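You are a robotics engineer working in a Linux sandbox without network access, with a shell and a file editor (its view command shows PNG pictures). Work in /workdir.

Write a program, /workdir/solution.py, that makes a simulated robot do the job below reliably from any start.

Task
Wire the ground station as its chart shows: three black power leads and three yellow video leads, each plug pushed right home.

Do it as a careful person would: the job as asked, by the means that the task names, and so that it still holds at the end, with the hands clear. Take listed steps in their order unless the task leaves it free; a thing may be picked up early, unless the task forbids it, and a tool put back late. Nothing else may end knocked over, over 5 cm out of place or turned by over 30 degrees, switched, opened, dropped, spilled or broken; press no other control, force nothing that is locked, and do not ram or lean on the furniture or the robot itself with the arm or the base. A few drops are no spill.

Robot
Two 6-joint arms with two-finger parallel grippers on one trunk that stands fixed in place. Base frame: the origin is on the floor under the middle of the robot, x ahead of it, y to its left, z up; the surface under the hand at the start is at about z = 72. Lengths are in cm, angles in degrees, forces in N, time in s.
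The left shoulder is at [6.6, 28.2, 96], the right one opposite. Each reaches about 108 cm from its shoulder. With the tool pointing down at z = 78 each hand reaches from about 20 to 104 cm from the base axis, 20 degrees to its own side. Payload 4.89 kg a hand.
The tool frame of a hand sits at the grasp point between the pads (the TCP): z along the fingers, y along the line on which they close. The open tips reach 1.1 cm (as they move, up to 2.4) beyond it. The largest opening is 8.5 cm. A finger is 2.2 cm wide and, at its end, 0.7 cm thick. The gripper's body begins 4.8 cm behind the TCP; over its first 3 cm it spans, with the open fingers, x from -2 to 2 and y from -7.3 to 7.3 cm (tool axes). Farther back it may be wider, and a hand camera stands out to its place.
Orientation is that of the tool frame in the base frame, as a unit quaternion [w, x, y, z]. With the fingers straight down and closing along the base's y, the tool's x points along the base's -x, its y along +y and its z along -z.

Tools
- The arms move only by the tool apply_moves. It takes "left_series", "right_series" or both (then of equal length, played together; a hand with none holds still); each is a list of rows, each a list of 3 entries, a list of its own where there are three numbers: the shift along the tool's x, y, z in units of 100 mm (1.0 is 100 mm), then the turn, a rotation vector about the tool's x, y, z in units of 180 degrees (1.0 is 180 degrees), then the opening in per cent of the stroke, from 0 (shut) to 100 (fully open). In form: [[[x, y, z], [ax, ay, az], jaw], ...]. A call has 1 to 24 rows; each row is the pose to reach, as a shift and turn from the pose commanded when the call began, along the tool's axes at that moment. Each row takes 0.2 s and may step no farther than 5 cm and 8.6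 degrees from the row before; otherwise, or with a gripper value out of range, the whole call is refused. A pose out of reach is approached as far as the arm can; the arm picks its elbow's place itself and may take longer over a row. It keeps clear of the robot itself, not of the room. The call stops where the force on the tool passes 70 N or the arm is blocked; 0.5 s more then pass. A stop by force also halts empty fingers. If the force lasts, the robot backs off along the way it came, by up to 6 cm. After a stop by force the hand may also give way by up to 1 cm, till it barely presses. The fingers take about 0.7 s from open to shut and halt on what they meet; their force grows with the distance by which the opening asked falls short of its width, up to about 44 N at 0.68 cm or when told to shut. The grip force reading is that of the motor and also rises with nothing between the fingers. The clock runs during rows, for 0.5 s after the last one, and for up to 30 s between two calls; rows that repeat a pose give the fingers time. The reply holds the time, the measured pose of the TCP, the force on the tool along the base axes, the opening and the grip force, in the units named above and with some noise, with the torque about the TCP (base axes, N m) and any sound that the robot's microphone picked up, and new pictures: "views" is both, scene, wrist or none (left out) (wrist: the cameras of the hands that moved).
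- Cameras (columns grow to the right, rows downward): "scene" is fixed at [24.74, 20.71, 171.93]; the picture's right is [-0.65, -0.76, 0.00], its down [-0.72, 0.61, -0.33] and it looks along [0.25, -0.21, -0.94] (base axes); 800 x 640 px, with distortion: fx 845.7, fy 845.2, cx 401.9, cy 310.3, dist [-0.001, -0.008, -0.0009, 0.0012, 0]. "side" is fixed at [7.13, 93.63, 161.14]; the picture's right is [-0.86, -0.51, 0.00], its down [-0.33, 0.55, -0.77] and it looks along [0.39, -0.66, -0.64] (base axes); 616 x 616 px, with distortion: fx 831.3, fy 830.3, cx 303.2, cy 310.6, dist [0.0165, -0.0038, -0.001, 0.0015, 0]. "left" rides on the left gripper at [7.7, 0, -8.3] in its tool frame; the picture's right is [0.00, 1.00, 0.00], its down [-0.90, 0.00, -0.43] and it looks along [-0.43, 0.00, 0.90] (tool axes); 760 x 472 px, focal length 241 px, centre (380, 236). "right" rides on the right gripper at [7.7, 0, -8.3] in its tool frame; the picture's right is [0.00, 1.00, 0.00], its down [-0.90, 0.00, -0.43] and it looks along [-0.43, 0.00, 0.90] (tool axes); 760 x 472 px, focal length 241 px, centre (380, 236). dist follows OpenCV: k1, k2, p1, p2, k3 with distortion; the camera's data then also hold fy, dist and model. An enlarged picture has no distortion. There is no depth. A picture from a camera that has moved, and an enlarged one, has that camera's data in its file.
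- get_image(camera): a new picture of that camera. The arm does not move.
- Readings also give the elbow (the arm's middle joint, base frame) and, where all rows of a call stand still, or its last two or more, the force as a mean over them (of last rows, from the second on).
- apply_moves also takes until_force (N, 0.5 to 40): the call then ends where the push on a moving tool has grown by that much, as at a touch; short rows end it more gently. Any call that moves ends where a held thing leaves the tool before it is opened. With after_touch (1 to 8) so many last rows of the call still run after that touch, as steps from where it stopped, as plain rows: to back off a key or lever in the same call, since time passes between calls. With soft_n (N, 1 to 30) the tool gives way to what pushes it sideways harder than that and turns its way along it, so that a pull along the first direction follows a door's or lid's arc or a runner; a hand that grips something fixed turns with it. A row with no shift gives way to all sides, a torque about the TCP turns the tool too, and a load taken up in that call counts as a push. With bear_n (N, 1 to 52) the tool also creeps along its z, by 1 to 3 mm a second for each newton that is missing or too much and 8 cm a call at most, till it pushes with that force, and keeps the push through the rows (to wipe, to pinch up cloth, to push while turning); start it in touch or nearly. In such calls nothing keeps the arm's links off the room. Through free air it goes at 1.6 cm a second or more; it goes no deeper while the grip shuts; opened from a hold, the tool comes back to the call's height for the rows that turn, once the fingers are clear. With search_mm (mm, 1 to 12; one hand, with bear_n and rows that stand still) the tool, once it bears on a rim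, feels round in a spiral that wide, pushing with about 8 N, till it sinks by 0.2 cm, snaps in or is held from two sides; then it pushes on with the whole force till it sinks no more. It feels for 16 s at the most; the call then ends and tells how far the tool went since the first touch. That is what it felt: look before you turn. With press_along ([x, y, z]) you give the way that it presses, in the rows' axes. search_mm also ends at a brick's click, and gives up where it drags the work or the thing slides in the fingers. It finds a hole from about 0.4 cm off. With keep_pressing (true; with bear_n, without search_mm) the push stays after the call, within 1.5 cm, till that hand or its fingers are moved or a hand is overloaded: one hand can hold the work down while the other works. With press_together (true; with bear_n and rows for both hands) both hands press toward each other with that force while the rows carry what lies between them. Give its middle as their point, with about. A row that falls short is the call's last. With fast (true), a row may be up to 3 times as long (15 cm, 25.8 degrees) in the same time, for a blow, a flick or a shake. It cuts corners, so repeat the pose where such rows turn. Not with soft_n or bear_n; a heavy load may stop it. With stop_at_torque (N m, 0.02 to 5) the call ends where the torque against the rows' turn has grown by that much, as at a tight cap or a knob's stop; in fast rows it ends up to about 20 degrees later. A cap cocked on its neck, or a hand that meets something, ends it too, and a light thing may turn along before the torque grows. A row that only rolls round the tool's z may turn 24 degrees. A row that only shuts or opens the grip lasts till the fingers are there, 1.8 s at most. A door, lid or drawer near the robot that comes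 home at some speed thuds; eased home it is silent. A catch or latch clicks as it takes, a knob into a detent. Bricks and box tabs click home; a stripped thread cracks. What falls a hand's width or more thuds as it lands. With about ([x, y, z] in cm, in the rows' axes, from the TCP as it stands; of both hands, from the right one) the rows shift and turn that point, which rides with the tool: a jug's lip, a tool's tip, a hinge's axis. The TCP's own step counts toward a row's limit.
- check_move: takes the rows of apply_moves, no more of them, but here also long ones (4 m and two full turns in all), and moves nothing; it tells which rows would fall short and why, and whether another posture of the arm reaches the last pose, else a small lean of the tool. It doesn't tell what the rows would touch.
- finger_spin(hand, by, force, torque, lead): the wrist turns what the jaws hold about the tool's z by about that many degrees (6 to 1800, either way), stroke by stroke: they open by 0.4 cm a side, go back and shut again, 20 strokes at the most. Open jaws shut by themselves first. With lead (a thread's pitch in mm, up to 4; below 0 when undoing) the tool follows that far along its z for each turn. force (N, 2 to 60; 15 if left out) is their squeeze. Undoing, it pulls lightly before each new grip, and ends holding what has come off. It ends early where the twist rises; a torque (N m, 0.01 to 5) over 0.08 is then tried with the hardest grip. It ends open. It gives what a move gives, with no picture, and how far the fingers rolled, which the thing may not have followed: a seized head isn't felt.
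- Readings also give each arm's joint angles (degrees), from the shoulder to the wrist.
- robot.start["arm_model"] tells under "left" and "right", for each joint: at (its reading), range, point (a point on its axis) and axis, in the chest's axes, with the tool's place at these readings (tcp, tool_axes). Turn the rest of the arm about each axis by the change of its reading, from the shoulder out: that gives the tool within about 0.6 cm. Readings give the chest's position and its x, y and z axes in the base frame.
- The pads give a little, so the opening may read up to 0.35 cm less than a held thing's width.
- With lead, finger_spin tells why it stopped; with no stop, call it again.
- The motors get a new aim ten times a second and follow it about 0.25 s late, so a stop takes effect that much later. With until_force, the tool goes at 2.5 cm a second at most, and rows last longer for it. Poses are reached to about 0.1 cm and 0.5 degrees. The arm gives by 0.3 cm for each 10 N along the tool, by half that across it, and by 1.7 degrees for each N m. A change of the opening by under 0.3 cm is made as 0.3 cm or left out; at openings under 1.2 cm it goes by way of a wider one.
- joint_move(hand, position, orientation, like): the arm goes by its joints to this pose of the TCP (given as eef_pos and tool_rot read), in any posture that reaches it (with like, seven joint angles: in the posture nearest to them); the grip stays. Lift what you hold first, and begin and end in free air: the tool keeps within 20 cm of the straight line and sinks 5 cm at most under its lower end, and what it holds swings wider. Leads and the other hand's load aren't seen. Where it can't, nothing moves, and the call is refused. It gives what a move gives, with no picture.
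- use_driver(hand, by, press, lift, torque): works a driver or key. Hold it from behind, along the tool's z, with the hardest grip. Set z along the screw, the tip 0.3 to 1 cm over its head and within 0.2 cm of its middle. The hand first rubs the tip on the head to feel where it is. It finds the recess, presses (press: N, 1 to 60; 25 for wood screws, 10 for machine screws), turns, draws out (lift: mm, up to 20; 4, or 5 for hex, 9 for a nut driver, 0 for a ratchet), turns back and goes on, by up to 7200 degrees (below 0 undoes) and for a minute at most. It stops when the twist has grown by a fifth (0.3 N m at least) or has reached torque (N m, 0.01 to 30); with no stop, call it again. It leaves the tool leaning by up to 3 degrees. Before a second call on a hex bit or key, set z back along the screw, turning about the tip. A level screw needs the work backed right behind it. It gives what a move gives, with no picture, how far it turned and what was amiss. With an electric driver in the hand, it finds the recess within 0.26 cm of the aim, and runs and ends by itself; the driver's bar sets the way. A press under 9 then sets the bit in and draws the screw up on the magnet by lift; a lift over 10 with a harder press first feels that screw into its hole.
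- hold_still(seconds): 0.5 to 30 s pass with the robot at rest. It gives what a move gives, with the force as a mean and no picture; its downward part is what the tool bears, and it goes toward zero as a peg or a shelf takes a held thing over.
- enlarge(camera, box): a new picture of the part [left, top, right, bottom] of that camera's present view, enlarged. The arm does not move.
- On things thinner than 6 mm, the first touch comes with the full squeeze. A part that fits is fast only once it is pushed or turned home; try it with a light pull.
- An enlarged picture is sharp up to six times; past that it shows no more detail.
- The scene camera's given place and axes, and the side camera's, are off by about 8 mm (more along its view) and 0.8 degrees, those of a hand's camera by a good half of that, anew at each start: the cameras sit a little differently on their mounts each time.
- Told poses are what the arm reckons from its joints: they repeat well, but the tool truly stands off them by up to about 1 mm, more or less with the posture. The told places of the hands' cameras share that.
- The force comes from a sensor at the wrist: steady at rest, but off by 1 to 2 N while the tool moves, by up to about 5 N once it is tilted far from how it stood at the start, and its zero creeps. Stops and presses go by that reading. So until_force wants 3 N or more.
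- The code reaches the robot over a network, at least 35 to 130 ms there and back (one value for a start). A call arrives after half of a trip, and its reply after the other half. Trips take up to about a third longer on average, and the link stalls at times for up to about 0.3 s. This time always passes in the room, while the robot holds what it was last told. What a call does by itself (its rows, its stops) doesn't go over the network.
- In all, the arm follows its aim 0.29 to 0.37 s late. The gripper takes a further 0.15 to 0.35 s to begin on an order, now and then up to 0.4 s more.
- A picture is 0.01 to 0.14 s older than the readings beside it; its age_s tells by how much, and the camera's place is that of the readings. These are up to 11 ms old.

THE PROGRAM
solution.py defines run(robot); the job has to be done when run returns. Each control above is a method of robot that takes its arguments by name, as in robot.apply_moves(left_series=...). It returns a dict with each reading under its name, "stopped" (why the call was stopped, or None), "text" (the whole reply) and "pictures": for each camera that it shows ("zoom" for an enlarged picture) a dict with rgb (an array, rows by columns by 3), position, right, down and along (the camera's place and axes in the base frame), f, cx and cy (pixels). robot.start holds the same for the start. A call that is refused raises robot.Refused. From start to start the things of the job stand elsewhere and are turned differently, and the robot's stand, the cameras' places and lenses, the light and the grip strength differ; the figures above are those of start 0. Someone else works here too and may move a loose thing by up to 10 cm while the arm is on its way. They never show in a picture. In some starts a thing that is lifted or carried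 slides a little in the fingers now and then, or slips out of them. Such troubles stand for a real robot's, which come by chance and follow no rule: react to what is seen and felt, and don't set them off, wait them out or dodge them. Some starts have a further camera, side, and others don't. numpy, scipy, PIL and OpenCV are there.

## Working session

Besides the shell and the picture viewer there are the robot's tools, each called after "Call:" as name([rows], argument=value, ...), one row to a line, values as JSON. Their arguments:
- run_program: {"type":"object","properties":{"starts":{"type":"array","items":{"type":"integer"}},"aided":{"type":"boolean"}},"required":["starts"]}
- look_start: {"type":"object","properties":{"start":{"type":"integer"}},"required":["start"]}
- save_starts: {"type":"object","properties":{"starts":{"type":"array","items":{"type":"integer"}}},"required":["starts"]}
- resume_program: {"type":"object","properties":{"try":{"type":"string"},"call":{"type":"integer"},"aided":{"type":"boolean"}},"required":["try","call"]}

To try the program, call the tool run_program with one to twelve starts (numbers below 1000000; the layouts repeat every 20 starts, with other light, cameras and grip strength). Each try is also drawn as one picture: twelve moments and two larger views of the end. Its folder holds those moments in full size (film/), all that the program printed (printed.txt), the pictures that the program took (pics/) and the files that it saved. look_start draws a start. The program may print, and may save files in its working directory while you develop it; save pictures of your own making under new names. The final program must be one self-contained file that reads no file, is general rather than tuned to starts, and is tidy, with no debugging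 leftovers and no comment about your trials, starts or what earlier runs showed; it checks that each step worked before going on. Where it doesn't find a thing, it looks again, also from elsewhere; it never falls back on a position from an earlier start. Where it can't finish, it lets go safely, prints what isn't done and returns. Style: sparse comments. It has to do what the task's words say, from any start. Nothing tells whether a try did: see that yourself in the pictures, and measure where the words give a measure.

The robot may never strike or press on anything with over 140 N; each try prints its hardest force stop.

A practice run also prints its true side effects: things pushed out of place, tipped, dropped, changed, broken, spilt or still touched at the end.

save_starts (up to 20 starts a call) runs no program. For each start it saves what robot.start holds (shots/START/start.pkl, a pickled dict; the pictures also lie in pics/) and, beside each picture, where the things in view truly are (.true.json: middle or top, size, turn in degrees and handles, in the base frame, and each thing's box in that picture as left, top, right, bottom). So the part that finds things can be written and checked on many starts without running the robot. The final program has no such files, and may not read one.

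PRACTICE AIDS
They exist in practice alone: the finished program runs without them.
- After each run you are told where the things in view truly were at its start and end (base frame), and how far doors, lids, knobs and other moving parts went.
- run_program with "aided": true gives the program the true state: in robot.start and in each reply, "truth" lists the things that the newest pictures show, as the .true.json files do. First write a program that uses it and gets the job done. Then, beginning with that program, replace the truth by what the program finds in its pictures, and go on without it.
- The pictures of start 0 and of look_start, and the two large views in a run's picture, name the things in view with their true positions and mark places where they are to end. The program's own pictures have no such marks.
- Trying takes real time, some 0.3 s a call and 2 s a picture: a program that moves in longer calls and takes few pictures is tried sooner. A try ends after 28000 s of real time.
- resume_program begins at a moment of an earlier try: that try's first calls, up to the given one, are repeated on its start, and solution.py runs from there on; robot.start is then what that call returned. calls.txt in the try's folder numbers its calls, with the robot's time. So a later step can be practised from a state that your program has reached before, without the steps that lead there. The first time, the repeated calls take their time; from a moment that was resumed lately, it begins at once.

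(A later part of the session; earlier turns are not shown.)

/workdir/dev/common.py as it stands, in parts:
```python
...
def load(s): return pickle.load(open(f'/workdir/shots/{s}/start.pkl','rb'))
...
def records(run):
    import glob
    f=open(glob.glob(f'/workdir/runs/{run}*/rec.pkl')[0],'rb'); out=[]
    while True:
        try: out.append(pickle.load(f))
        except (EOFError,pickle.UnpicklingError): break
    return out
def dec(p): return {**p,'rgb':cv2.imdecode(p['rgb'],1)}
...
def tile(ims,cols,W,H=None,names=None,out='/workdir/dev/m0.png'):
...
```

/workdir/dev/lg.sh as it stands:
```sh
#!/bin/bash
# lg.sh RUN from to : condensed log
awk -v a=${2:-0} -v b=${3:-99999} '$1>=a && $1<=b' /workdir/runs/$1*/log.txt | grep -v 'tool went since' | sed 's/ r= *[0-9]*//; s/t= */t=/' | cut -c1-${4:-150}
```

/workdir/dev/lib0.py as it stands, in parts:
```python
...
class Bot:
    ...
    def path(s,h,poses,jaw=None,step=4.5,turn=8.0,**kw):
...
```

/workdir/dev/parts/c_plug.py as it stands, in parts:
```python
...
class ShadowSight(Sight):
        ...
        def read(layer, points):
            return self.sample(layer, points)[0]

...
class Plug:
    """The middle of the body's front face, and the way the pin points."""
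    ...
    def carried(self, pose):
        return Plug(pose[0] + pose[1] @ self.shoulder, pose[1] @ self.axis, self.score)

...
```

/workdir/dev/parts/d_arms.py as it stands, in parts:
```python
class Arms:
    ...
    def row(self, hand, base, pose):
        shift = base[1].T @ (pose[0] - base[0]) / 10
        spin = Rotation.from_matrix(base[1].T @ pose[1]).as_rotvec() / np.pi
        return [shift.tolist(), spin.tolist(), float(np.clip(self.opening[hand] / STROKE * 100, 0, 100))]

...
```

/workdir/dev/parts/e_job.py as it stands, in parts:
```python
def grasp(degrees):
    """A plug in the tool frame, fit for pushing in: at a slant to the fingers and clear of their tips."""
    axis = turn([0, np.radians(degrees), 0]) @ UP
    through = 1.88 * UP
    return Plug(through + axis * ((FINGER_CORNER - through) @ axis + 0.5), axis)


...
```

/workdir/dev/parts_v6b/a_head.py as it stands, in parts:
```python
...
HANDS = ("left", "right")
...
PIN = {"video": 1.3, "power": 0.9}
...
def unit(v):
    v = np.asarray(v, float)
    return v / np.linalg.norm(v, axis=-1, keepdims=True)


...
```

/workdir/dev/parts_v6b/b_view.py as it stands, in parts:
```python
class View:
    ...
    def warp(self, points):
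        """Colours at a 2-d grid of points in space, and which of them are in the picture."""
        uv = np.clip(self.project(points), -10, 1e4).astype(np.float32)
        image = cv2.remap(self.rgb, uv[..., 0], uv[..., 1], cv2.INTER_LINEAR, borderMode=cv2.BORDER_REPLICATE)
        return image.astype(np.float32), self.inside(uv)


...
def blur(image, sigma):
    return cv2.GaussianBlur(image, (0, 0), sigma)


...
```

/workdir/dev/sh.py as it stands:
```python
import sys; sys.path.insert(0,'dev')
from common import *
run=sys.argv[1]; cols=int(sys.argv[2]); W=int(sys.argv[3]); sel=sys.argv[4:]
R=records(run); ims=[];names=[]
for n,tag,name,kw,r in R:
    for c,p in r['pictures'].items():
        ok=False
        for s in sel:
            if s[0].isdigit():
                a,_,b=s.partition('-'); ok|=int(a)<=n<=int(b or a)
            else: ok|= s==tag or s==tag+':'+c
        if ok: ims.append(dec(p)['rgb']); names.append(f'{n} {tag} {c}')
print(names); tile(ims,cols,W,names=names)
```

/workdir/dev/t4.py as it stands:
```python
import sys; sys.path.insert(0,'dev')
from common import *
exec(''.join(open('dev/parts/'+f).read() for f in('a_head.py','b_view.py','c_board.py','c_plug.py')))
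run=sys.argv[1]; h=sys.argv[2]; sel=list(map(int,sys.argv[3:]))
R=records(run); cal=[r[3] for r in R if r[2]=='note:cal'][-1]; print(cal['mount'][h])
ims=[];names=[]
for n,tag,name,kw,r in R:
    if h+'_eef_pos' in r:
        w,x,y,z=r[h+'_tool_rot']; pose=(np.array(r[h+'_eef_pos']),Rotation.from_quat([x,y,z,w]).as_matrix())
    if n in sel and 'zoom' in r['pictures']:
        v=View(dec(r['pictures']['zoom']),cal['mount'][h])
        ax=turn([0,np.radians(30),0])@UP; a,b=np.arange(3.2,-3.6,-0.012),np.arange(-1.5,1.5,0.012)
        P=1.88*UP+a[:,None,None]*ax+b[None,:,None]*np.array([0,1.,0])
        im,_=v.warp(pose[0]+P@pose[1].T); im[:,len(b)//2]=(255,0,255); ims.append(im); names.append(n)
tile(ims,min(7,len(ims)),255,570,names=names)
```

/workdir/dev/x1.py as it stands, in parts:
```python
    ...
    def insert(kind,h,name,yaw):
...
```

View /workdir/dev/m0.png

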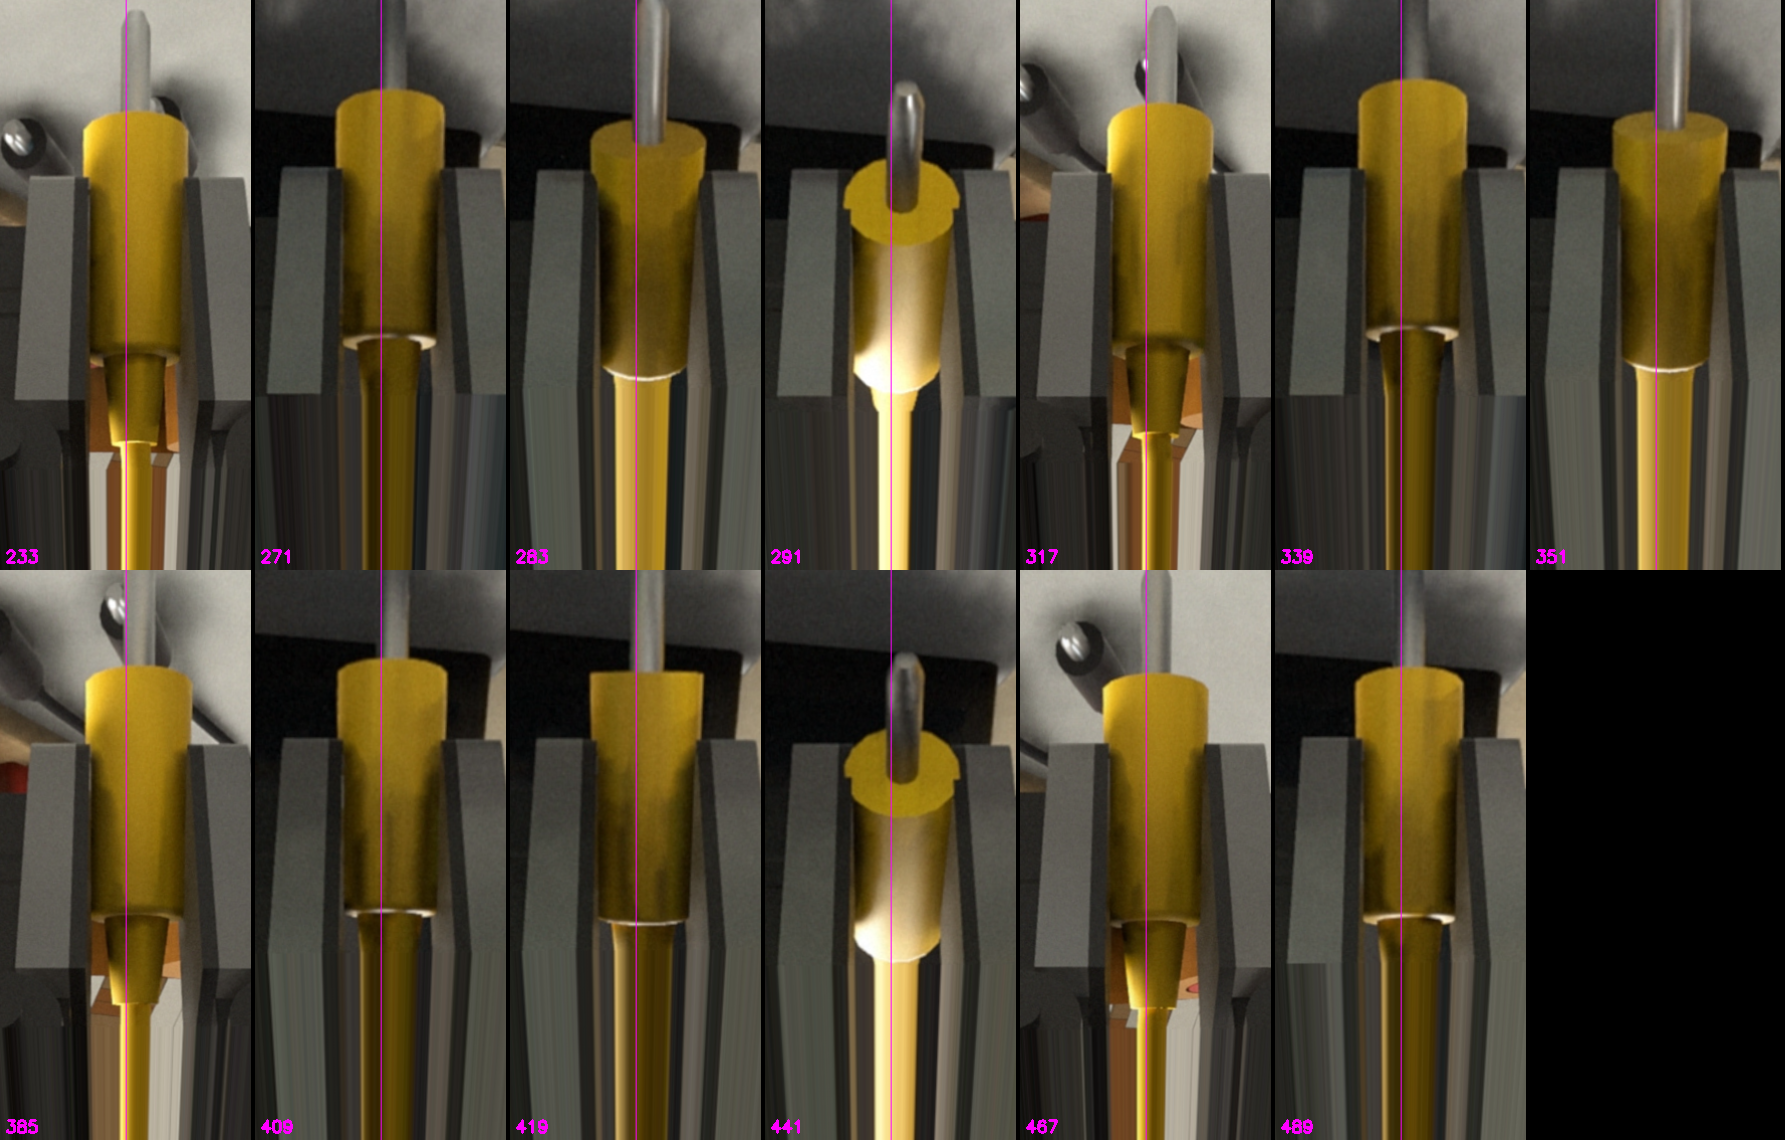

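```bash
cd /workdir && cat > dev/ins.py <<'E'
import sys,glob,os; sys.path.insert(0,'dev')
from common import *
exec(''.join(open('dev/parts/'+f).read() for f in('a_head.py','b_view.py')))
def P(r,h):
    w,x,y,z=r[h+'_tool_rot']; return np.array(r[h+'_eef_pos']),Rotation.from_quat([x,y,z,w]).as_matrix()
out=[]
for pre in sys.argv[1:]:
  for d in sorted(glob.glob(f'runs/{pre}_*')):
    run=os.path.basename(d); R=[r for r in records(run+'/') if not r[2].startswith('note') and 'left_eef_pos' in r[4]] if False else None
    f=open(d+'/rec.pkl','rb'); R=[]
    while True:
        try: r=pickle.load(f)
        except Exception: break
        r[4].pop('pictures',None)
        if r[2] in('apply_moves','hold_still','start'): R.append(r)
    for i,(n,tag,name,kw,r) in enumerate(R):
        if tag=='seat' and kw.get('until_force')==7 and R[i-1][3].get('until_force')!=7 and 'until_force' not in R[i-1][3]:
            h=[k for k in kw if 'series' in k][0][:-7]
            a,A=P(R[i-2][4],h); row=R[i-1][3][h+'_series'][-1]; goal=a+A@np.array(row[0])*10
            at=P(R[i-1][4],h)[0]; j=i; touches=0; search=False; snap=False
            while R[j][1]=='seat' and (R[j][3].get('until_force')==7 or 'bear_n' in R[j][3]):
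                touches+=R[j][3].get('until_force')==7; search|='search_mm' in R[j][3]; snap|='snap' in str(R[j][4].get('heard')); j+=1
            end=P(R[j][4] if R[j][1]=='seat' else R[j-1][4],h)[0]; first=P(r,h)[0]
            out.append(dict(run=run,n=n,h=h,track=at-goal,touches=touches,search=search,snap=snap,move=end-at,first=first-at,goal=goal,end=end,depth=at[2]-end[2]))
pickle.dump(out,open('dev/ins.pkl','wb'))
E
python dev/ins.py 023 025 032 && cat > dev/ins2.py <<'E'
import pickle,numpy as np
from collections import Counter
D=pickle.load(open('dev/ins.pkl','rb')); np.set_printoptions(precision=2,suppress=True)
print(len(D),Counter((d['touches'],d['search'],d['snap']) for d in D))
for h in('left','right'):
    S=[d for d in D if d['h']==h]; T=np.array([d['track'] for d in S]); print(h,'track mean',T.mean(0),'sd',T.std(0))
    S=[d for d in S if d['snap']]; M=np.array([d['move'] for d in S]); print('  move',M.mean(0),M.std(0)); G=np.array([d['end']-d['goal'] for d in S]); print('  end-goal',G.mean(0),G.std(0))
for d in D:
    if d['search'] or not d['snap']: print(d['run'],d['n'],d['h'],'track',d['track'][:2],'move',d['move'],d['touches'],d['search'],d['snap'])
E
python dev/ins2.py
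```

```text
455 Counter({(1, False, True): 189, (2, False, True): 149, (4, True, True): 50, (3, False, True): 37, (4, False, True): 13, (4, True, False): 10, (1, False, False): 5, (3, False, False): 1, (4, False, False): 1})
left track mean [0.01 0.   0.02] sd [0.04 0.04 0.04]
  move [-0.01 -0.   -1.5 ] [0.09 0.05 0.25]
  end-goal [-0.   -0.   -1.49] [0.08 0.03 0.24]
right track mean [ 0.01 -0.    0.01] sd [0.04 0.04 0.04]
  move [-0.02  0.01 -1.53] [0.09 0.05 0.25]
  end-goal [-0.01  0.01 -1.51] [0.08 0.04 0.25]
023_start28 81 right track [0.06 0.01] move [-0.23 -0.05 -1.91] 4 True True
023_start28 161 right track [-0.01 -0.03] move [-0.14  0.02 -1.7 ] 4 True True
023_start28 178 left track [ 0.02 -0.03] move [-0.17  0.03 -1.72] 4 True True
023_start28 242 left track [0.01 0.04] move [-0.37 -0.02 -1.94] 4 True True
023_start28 485 left track [-0.01 -0.02] move [-0.13  0.02 -1.16] 4 True True
023_start29 250 right track [0.04 0.03] move [-0.2  -0.1  -1.58] 4 True True
023_start29 315 right track [ 0.01 -0.03] move [-0.13  0.05 -1.24] 4 True True
023_start30 96 left track [ 0.01 -0.01] move [-0.02  0.08 -1.65] 4 True False
023_start30 109 left track [0.06 0.06] move [-0.04 -0.12 -1.05] 1 False False
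023_start30 118 left track [0.02 0.07] move [-0.07  0.02 -1.06] 1 False False
023_start30 127 left track [-0.01 -0.03] move [-0.06 -0.05 -1.12] 1 False False
023_start31 171 right track [ 0.06 -0.  ] move [-0.17  0.   -1.62] 4 True True
023_start31 271 right track [ 0.06 -0.04] move [-0.21  0.07 -1.7 ] 4 True True
023_start32 81 right track [ 0.04 -0.02] move [-0.3   0.04 -1.91] 4 True True
023_start32 98 left track [ 0.03 -0.07] move [-0.21  0.16 -1.86] 4 True True
023_start32 163 right track [0.02 0.03] move [-0.22  0.06 -1.98] 4 True True
023_start32 257 right track [ 0.04 -0.05] move [-0.19  0.02 -1.73] 4 True True
023_start33 82 right track [0. 0.] move [-0.15 -0.03 -1.63] 4 True True
023_start33 161 right track [0.07 0.01] move [-0.17 -0.02 -1.72] 4 True True
023_start33 254 right track [0.07 0.05] move [-0.31 -0.15 -1.73] 4 True True
023_start33 492 right track [ 0.05 -0.06] move [-0.18 -0.06 -1.24] 4 True True
023_start35 161 right track [-0.04  0.06] move [-0.18 -0.19 -2.07] 4 True True
023_start35 241 left track [-0.01 -0.02] move [-0.25 -0.04 -1.78] 4 True True
023_start37 490 left track [0.04 0.07] move [-0.18  0.08 -1.26] 4 True True
023_start37 948 right track [-0.07  0.02] move [ 0.07  0.   -1.33] 4 True True
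023_start37 965 left track [ 0.07 -0.  ] move [-0.52  0.09 -1.78] 4 True True
023_start39 164 right track [ 0.02 -0.01] move [-0.01  0.05 -1.85] 3 False False
023_start39 181 left track [-0.01  0.03] move [-0.28  0.06 -1.96] 4 True True
023_start39 244 left track [0.09 0.04] move [-0.3  -0.01 -1.7 ] 4 True True
023_start39 421 left track [-0.02 -0.03] move [-0.16  0.   -1.29] 4 True True
025_start102 84 right track [-0.01 -0.07] move [-0.1   0.07 -1.69] 4 True True
025_start102 487 left track [ 0.02 -0.13] move [-0.09  0.16 -1.31] 4 True True
025_start105 84 right track [0.01 0.03] move [ 0.08  0.08 -1.18] 4 False False
025_start106 85 right track [0.05 0.02] move [-0.18 -0.04 -1.82] 4 True True
025_start110 83 right track [-0.   -0.03] move [-0.14  0.05 -1.66] 4 True True
025_start110 259 right track [-0.09 -0.01] move [-0.12 -0.02 -1.63] 4 True True
025_start111 85 right track [0.06 0.07] move [-0.14 -0.02 -1.66] 4 True True
025_start111 185 left track [-0.04 -0.01] move [ 0.17  0.11 -1.67] 4 True True
025_start111 250 left track [ 0.07 -0.07] move [ 0.04  0.13 -1.57] 4 True True
025_start115 84 right track [0.04 0.05] move [-0.28 -0.09 -1.64] 4 True True
025_start115 527 left track [-0.03  0.04] move [-0.14 -0.07 -1.22] 4 True True
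025_start117 166 right track [0.03 0.02] move [-0.26 -0.05 -1.98] 4 True True
025_start118 91 right track [0.03 0.05] move [-0.19 -0.08 -1.85] 4 True True
025_start118 267 right track [ 0.02 -0.03] move [-0.15  0.05 -1.71] 4 True True
025_start119 84 right track [0.02 0.04] move [-0.14 -0.02 -1.72] 4 True True
032_start11217 102 left track [0.01 0.02] move [-0.22 -0.02 -1.62] 4 True True
032_start11217 293 right track [ 0.05 -0.02] move [-0.2  -0.02 -1.74] 4 True True
032_start17768 173 right track [0.07 0.02] move [-0.19 -0.04 -1.88] 4 True True
032_start17768 258 left track [-0.04  0.03] move [-0.03  0.   -2.22] 4 True True
032_start19992 171 right track [-0.    0.07] move [-0.22 -0.08 -1.92] 4 True True
032_start19992 273 right track [-0.02 -0.  ] move [-0.19 -0.01 -1.7 ] 4 True True
032_start3306 188 left track [-0.04  0.  ] move [-0.37  0.04 -2.18] 4 True True
032_start3306 342 right track [0.05 0.06] move [-0.5  -0.18 -1.43] 4 True True
032_start7702 188 left track [-0.04  0.  ] move [ 0.13  0.02 -1.78] 4 True True
032_start7702 274 right track [ 0.06 -0.03] move [ 0.23 -0.49 -1.22] 4 True False
032_start7702 286 right track [ 0.05 -0.03] move [ 0.33  0.16 -2.02] 1 False False
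032_start7702 342 right track [-0.   -0.07] move [ 0.31 -0.47 -1.26] 4 True False
032_start7702 354 right track [ 0.01 -0.05] move [ 0.29  0.02 -2.19] 1 False False
032_start7702 394 left track [ 0.02 -0.08] move [-0.13  0.2  -1.7 ] 4 True True
032_start7702 412 right track [ 0.03 -0.04] move [-0.71  0.13  1.4 ] 4 True False
032_start7702 422 right track [-0.05  0.03] move [-0.16  0.53  1.44] 4 True False
032_start7702 432 right track [ 0.09 -0.02] move [-0.34 -0.31 -2.05] 4 True False
032_start7702 844 left track [0.02 0.  ] move [-0.27  0.04 -1.81] 4 True True
032_start8845 572 left track [-0.01  0.08] move [ 0.3  -0.1  -1.05] 4 True False
032_start8845 584 left track [ 0.02 -0.05] move [ 0.48 -0.06 -0.71] 4 True False
032_start8845 596 left track [-0.   -0.08] move [ 0.7  -0.02  2.25] 4 True False
032_start8845 606 left track [ 0.02 -0.03] move [ 0.63 -0.2  -0.69] 4 True False
```

```bash
cd /workdir && dev/lg.sh 032_start8845 470 665 135 | grep -v -E 'stopped in row [12] \(|hanging'; python dev/sh.py 032_start8845 4 480 540-645; cp dev/m0.png dev/m1.png; python dev/t4.py 032_start8845 left $(grep 'grasp left' runs/032_start8845/log.txt | awk '$1>520{print $1}')
```

```text
 471 t=1183 table ((0.88, 0.83, [-24.56 4.96]), (0.85, 1.16, [-24.57 6.78]))
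 476 t=1201 table ((0.75, 0.96, [-24.68 6.73]), (0.74, 0.97, [-24.70 4.89]))
 479 t=1207    [pinch] stopped in row 6 (left hand): the force on the tool changed by as much as was asked; the commanded pose now li
 485 t=1215 pinched left [-22.13 1.84 -3.08] 0.25
 488 t=1219 TROUBLE advance the fingers did not close on one plug
 494 t=1238 table ((0.82, 1.15, [-23.60 6.00]), (0.75, 0.77, [-23.16 3.76]))
 499 t=1257 table ((0.74, 1.03, [-23.69 5.89]), (0.73, 1.08, [-23.26 3.66]))
 502 t=1262    [pinch] stopped in row 6 (left hand): the force on the tool changed by as much as was asked; the commanded pose now li
 508 t=1271 pinched left [-20.23 3.95 -3.08] 0.28
 511 t=1277 TROUBLE advance the fingers did not close on one plug
 517 t=1295 table ((1.00, 1.26, [-22.64 11.95]), (0.75, 1.20, [-24.57 4.14]))
 522 t=1312 table ((1.00, 1.03, [-22.74 11.81]))
 526 t=1319 pinched left [-22.79 11.75 -2.93] 1.25
 544 t=1375 close slant 32.23 toward -3.77 [0.81] [-0.02 0.01 -0.00] 0.83
 547 t=1378 grasp right [-0.02 0.07 -0.03] 0.99 1.25
 560 t=1401 close slant 42.97 toward 6.97 [0.97] [0.01 -0.01 0.02] 0.92
 563 t=1404 grasp left [-0.04 -0.12 -0.05] 1.00 1.25
 569 t=1417 grasp left [0.04 -0.05 0.05] 1.00 1.20
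 569 t=1417 socket hub 12 V [0.01 -0.05 0.00]
 575 t=1430 search -0.00
 578 t=1442 pushed [0.55 -0.09 0.28] False
 581 t=1444 grasp left [-0.06 -0.07 -0.07] 1.00 1.20
 581 t=1444 socket hub 12 V [0.01 -0.01 0.00]
 587 t=1460 search -0.01
 590 t=1476 pushed [0.73 -0.15 0.53] False
 593 t=1479 grasp left [-0.13 -0.07 -0.14] 1.00 1.20
 593 t=1479 socket hub 12 V [-0.01 0.01 0.00]
 599 t=1494 search 0.07
 600 t=1511 pushed [0.86 -0.21 0.77] False
 603 t=1514 grasp left [-0.07 -0.07 -0.07] 1.00 1.20
 603 t=1514 socket hub 12 V [0.04 0.01 0.00]
 609 t=1529 search -0.05
 612 t=1550 pushed [0.78 -0.23 0.57] False
 613 t=1551 TROUBLE advance the plug did not go into hub 12 V
 627 t=1578 close slant 27.32 toward -8.68 [0.91] [-0.02 -0.01 -0.01] 0.93
 630 t=1581 grasp left [-0.03 -0.09 -0.05] 0.99 1.25
 636 t=1594 grasp left [0.05 -0.04 0.10] 0.96 1.25
 636 t=1594 socket hub 12 V [0.03 -0.06 0.00]
 640 t=1605    [seat] heard: snap
 641 t=1606 pushed [0.06 -0.00 -0.52] True
 644 t=1610 gap hub 12 V 0.00
 652 t=1640 grasp right [0.05 0.12 0.08] 0.91 1.25
 652 t=1640 socket monitor 12 V [-0.06 -0.02 0.00]
 656 t=1651    [seat] heard: snap
 657 t=1652 pushed [0.09 0.02 -0.22] True
 660 t=1655 gap monitor 12 V -0.04
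['540 watch zoom', '542 watch zoom', '544 close_on zoom', '547 close_on zoom', '554 watch zoom', '556 watch zoom', '558 watch zoom', '560 close_on zoom', '563 close_on zoom', '569 seat zoom', '581 seat zoom', '593 seat zoom', '603 seat zoom', '621 watch zoom', '623 watch zoom', '625 watch zoom', '627 close_on zoom', '630 close_on zoom', '636 seat zoom', '644 measure zoom']
[ 0.28722481  0.72073708 -1.06304428 -0.00767301 -0.00290231 -0.00125473]
```

View /workdir/dev/m1.png

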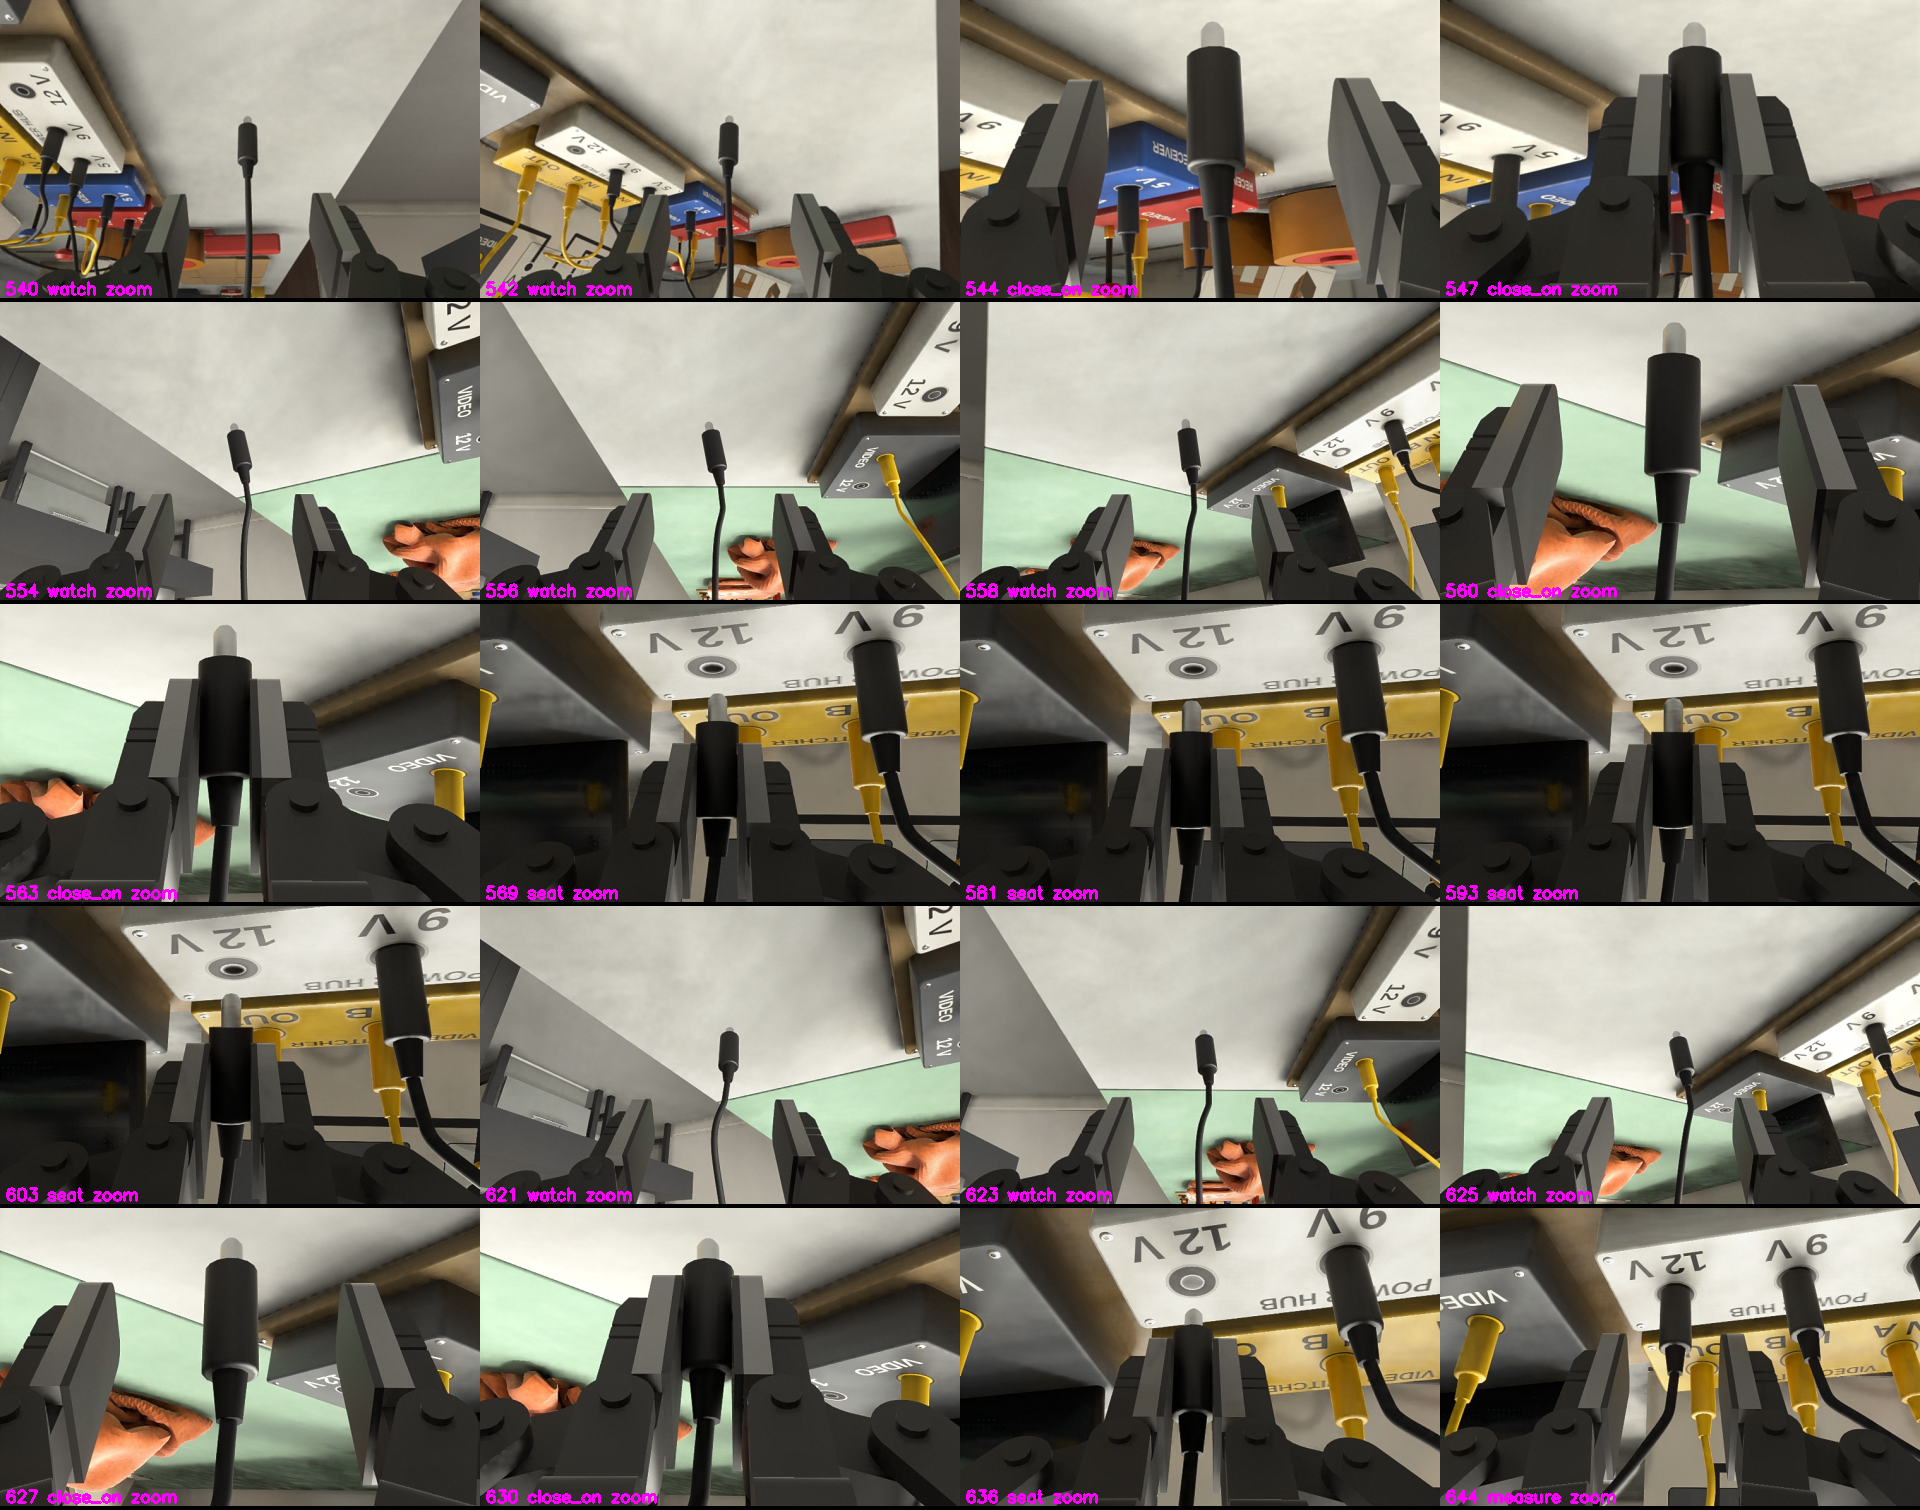

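View /workdir/dev/m0.png

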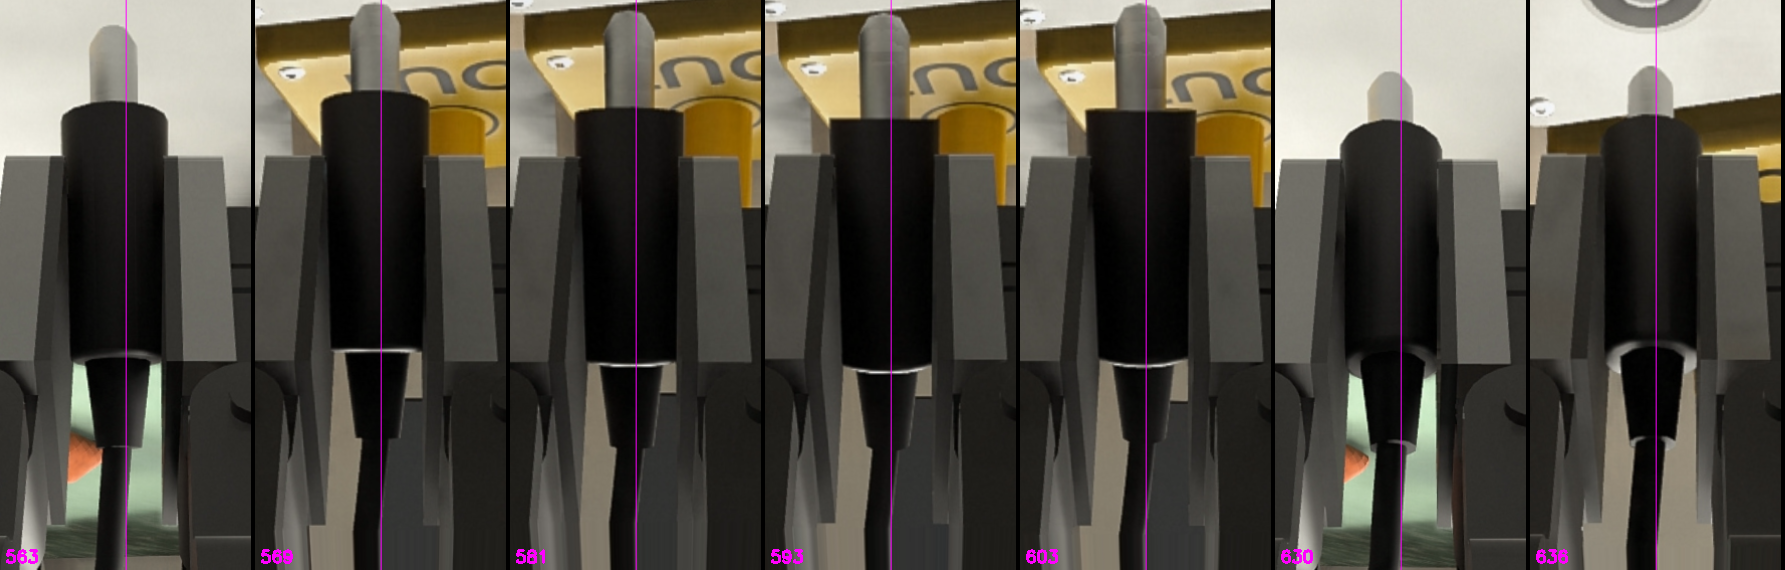

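```bash
cd /workdir && cat > dev/gset.py <<'E'
import sys,glob,os,re; sys.path.insert(0,'dev')
from common import *
exec(''.join(open('dev/parts/'+f).read() for f in('a_head.py','b_view.py','c_board.py','c_plug.py')))
I={(d['run'],d['n']):d for d in pickle.load(open('dev/ins.pkl','rb'))}
out=[]
for pre in ('023','025','032'):
  for d in sorted(glob.glob(f'runs/{pre}_*')):
    run=os.path.basename(d); f=open(d+'/rec.pkl','rb'); pics={}; poses={}; cal=None; last={}
    while True:
        try: n,tag,name,kw,r=pickle.load(f)
        except Exception: break
        if name=='note:cal': cal=kw; continue
        if name.startswith('note'): continue
        if 'left_eef_pos' in r and name!='enlarge' and name!='get_image':
            for h in HANDS:
                w,x,y,z=r[h+'_tool_rot']; last[h]=(np.array(r[h+'_eef_pos']),Rotation.from_quat([x,y,z,w]).as_matrix())
        if name=='enlarge' and tag in('seat','close_on'): pics[n]=(tag,r['pictures']['zoom'],dict(last))
    sl={}; kind=None; pend=None; prev={}
    for l in open(d+'/log.txt'):
        n=int(l.split()[0])
        if ' LEAD ' in l: kind=l.split(' LEAD ')[1].split()[0]
        m=re.search(r'close slant ([-\d.]+)',l)
        if m: pend=float(m[1])
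        if '[draw_out]' in l: sl[re.search(r'^',l) and 'any']=30
        m=re.search(r'grasp (\w+) \[(.*?)\] ([\d.]+)',l)
        if m and n in pics:
            h=m[1]; tag,pic,last=pics[n]; off=np.array(m[2].split(),float)
            if tag=='close_on': sl[h]=pend; prev[h]=0
            else: prev[h]+=1
            nxt=[v for (r_,k),v in I.items() if r_==run and n<k<=n+6 and v['h']==h] if tag=='seat' else []
            out.append(dict(run=run,n=n,h=h,tag=tag,kind=kind,pic=pic,pose=last[h],mount=cal['mount'][h],slant=sl[h],off=off,score=float(m[3]),attempt=prev[h],ins=nxt[0] if nxt else None))
pickle.dump(out,open('dev/grasps.pkl','wb')); print(len(out))
E
python dev/gset.py && cat > dev/g1.py <<'E'
import sys; sys.path.insert(0,'dev')
from common import *
exec(''.join(open('dev/parts/'+f).read() for f in('a_head.py','b_view.py','c_board.py','c_plug.py')))
exec(open('dev/parts/e_job.py').read().split('class Job')[0])
G=pickle.load(open('dev/grasps.pkl','rb'))
def held(g): p=grasp(g['slant']); return Plug(p.shoulder+g['off'],p.axis)
def view(g): return View(dec(g['pic']),g['mount'])
if __name__=='__main__':
    S=[g for g in G if g['tag']=='seat' and g['attempt']==1]; rng=np.random.default_rng(0); ims=[];names=[]
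    for i in rng.choice(len(S),60,replace=False):
        g=S[i]; p=held(g).carried(g['pose']); v=view(g); a,b=np.arange(2,-3.2,-0.018),np.arange(-.8,.8,0.018)
        im,_=v.warp(p.shoulder+a[:,None,None]*p.axis+b[None,:,None]*g['pose'][1][:,1]); im[int((2-PIN[g['kind']])/0.018),:12]=(255,0,255)
        ims.append(im); names.append(int(g['slant']))
    tile(ims,20,92,292,names=names)
E
python dev/g1.py
```

```text
897
```

View /workdir/dev/m0.png

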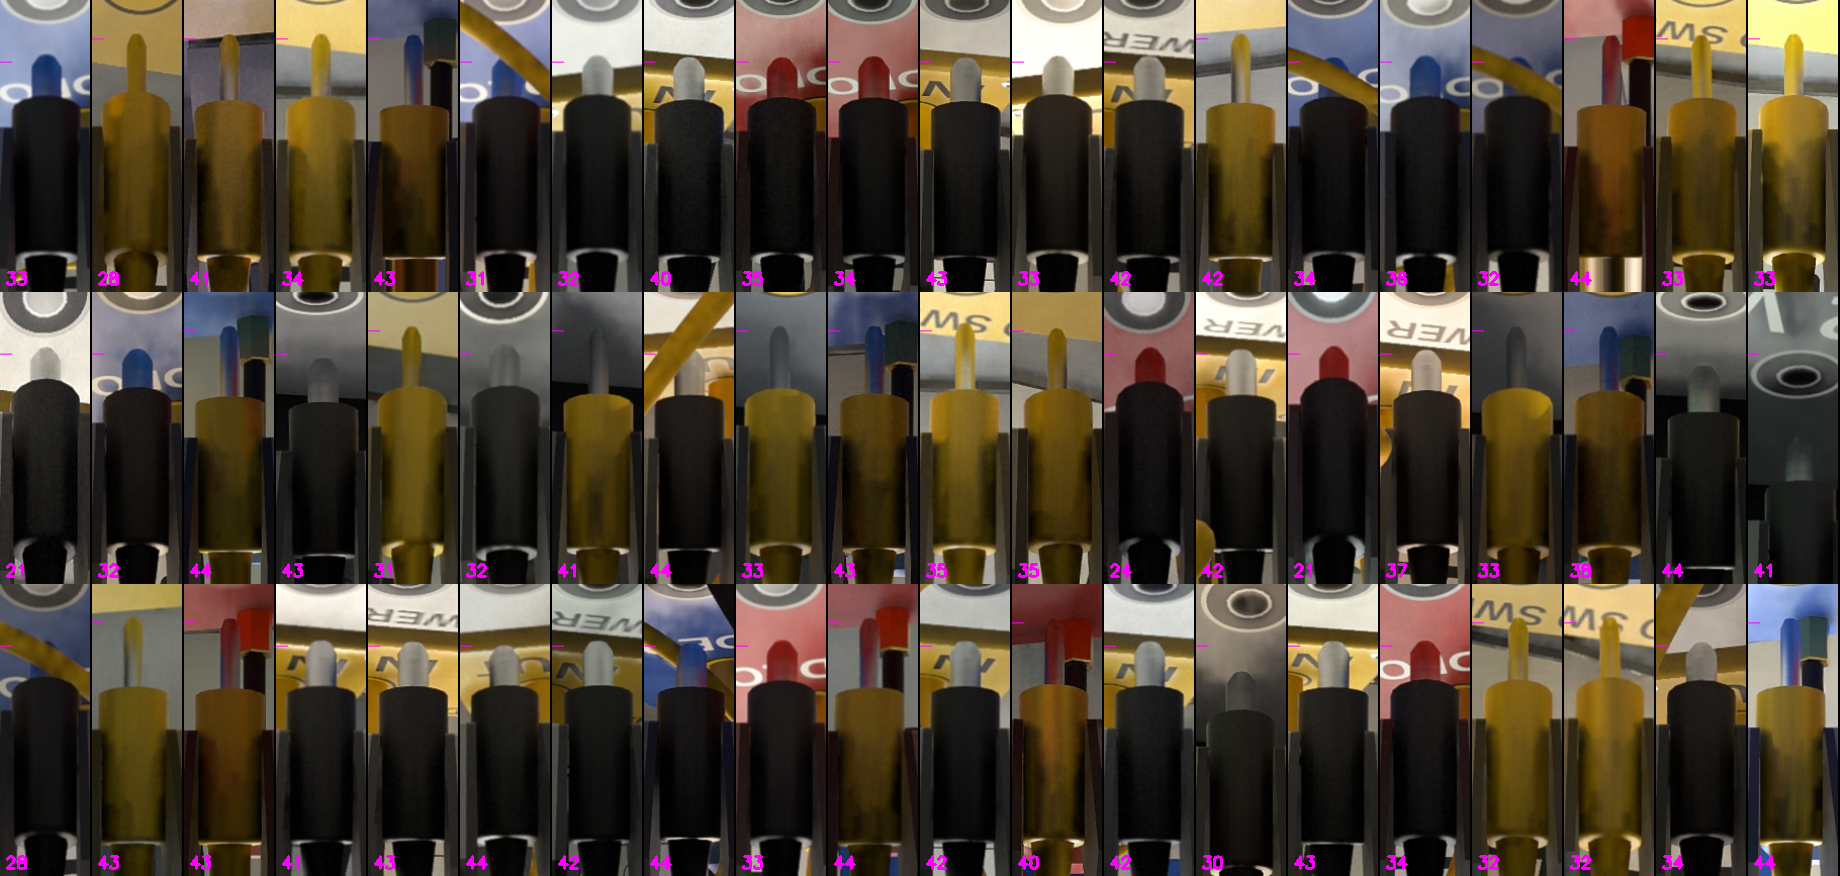

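```bash
cd /workdir && cat > dev/g2.py <<'E'
import sys; sys.path.insert(0,'dev')
from g1 import *
def tip(g):
    p=held(g).carried(g['pose']); v=view(g); c=0.015; y=g['pose'][1][:,1]
    s=unit(p.at(PIN[g['kind']])-v.place); u=unit(p.axis-s*(p.axis@s))
    a,b=np.arange(-.8,.6,c),np.arange(-.45,.451,c)
    im,_=v.warp(p.at(PIN[g['kind']])+a[:,None,None]*u+b[None,:,None]*y)
    im=blur(np.log(im+20),1.5); ga,gb=np.gradient(im,axis=(0,1))
    r=0.25 if g['kind']=='power' else 0.15
    ph=np.radians(np.arange(-70,71,10)); offs=np.arange(-.25,.4,0.01)
    A=(offs[:,None]+1.25*r*(np.cos(ph)-1)-a[0])/c; B=(r*np.sin(ph)-b[0])/c+0*A
    d=np.stack([ndimage.map_coordinates(ga[...,k],[A,B],order=1)*np.cos(ph)+ndimage.map_coordinates(gb[...,k],[A,B],order=1)*np.sin(ph) for k in range(3)],-1)
    sc=np.tanh(np.linalg.norm(d,axis=-1)/0.08).mean(1); i=sc.argmax()
    return offs[i],sc[i]
rows=[]
for g in G:
    if g['score']<0.8: continue
    t,s=tip(g); I=g['ins']
    rows.append((g['tag']=='seat',g['kind']=='power',g['slant'],t,s,np.nan if not I or not I['snap'] else (I['end']-I['goal'])[0],bool(I and I['search']),bool(I and not I['snap']),g['attempt'],np.hypot(g['off'][0],g['off'][2])*np.sign(g['off'][2])))
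R=np.array(rows,float); np.save('dev/g2.npy',R)
for seat in(0,1):
  for pw in(0,1):
    S=R[(R[:,0]==seat)&(R[:,1]==pw)]; print('seat',seat,'power',pw,len(S),'tip',np.percentile(S[:,3],[2,10,25,50,75,90,98]).round(2),'score',np.percentile(S[:,4],[10,50]).round(2))
    if seat:
        T=S[~np.isnan(S[:,5])&(S[:,4]>0.3)]; print('   corr x~tip',np.corrcoef(T[:,3],T[:,5])[0,1].round(2),'x~slant',np.corrcoef(T[:,2],T[:,5])[0,1].round(2),'x~slide',np.corrcoef(T[:,9],T[:,5])[0,1].round(2), 'tip of searched',np.percentile(S[S[:,6]==1,3],[10,50,90]).round(2),'failed',S[S[:,7]==1,3].round(2))
        for lo,hi in((0,28),(28,36),(36,41),(41,50)):
            U=S[(S[:,2]>=lo)&(S[:,2]<hi)]; V=U[(U[:,6]==0)&~np.isnan(U[:,5])]; print('   slant',lo,hi,len(U),'search',U[:,6].mean().round(2),'x(no search)',V[:,5].mean().round(3),V[:,5].std().round(3),'x(search)',np.nanmean(U[U[:,6]==1,5]).round(2) if U[:,6].any() else None)
E
python dev/g2.py 2>&1 | grep -v Warn
```

```text
seat 0 power 0 211 tip [0.04 0.07 0.08 0.09 0.1  0.11 0.29] score [0.49 0.78]
seat 0 power 1 214 tip [0.06 0.08 0.08 0.09 0.1  0.1  0.11] score [0.65 0.83]
seat 1 power 0 192 tip [-0.15  0.06  0.07  0.08  0.1   0.12  0.32] score [0.68 0.97]
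   corr x~tip 0.04 x~slant 0.09 x~slide 0.41 tip of searched [0.05 0.07 0.32] failed [ 0.06 -0.16  0.14  0.29  0.19  0.39 -0.25  0.32  0.37]
   slant 0 28 1 search 0.0 x(no search) -0.02 0.0 x(search) None
   slant 28 36 103 search 0.21 x(no search) 0.026 0.045 x(search) -0.16
   slant 36 41 16 search 0.25 x(no search) 0.019 0.047 x(search) -0.16
   slant 41 50 72 search 0.1 x(no search) 0.022 0.05 x(search) -0.13
seat 1 power 1 189 tip [-0.02  0.08  0.09  0.1   0.12  0.14  0.28] score [0.83 0.95]
   corr x~tip 0.1 x~slant -0.06 x~slide 0.29 tip of searched [0.05 0.1  0.32] failed [0.2  0.29 0.35 0.33]
   slant 0 28 8 search 0.12 x(no search) -0.003 0.064 x(search) -0.0
   slant 28 36 87 search 0.03 x(no search) 0.013 0.051 x(search) -0.13
   slant 36 41 17 search 0.0 x(no search) 0.016 0.054 x(search) None
   slant 41 50 77 search 0.12 x(no search) 0.017 0.053 x(search) -0.29
```

```bash
cd /workdir && cat dev/build.sh && dev/build.sh final && wc -l solution.py && awk '{ if (length($0) > 120) print FILENAME": "FNR": "length($0) }' solution.py; grep -n "DEV\|open(\|pickle\|imwrite" solution.py; diff dev/final_v1.py solution.py
```

```text
#!/bin/bash
cd /workdir/dev/parts
if [ "$1" = final ]; then cat a_head.py b_view.py c_board.py c_plug.py d_arms.py e_job.py | grep -v '#DEV' > /workdir/solution.py
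else cat a_head.py b_view.py c_board.py c_plug.py d_arms.py e_job.py z_rec.py > /workdir/solution.py; fi
python -m py_compile /workdir/solution.py && wc -l /workdir/solution.py
1231 /workdir/solution.py
1231 solution.py
510a511
>     across = np.vstack([across + np.radians(way + swing) for way in (0, 180) for swing in (-14, 0, 14)])
512c513
<     middles, axes = np.vstack([places[likely]] * 2), np.vstack([axes, -axes])
---
>     middles = np.vstack([places[likely]] * 6)
630c631
<     def feel(self, hand, pose, force):
---
>     def feel(self, hand, pose, force, speed=3.0):
632c633
<         return self.play(self.plan({hand: [pose]}, 3.0), until_force=force)
---
>         return self.play(self.plan({hand: [pose]}, speed), until_force=force)
715a717,718
> # Among cords the hand goes this slowly, so that it stops before a snagged one lifts its plugs.
> CREEP = 1.6
782c785
<             if arms.feel(hand, self.raised(hand, height), 4.5):
---
>             if arms.feel(hand, self.raised(hand, height), 4, CREEP):
922c925
<         if not arms.feel(hand, self.trailing(hand, self.board.at(-13, y, 18), 80), 5 + self.failures(plug)):
---
>         if not arms.feel(hand, self.trailing(hand, self.board.at(-13, y, 18), 80), 3.5 + self.failures(plug), CREEP):
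```

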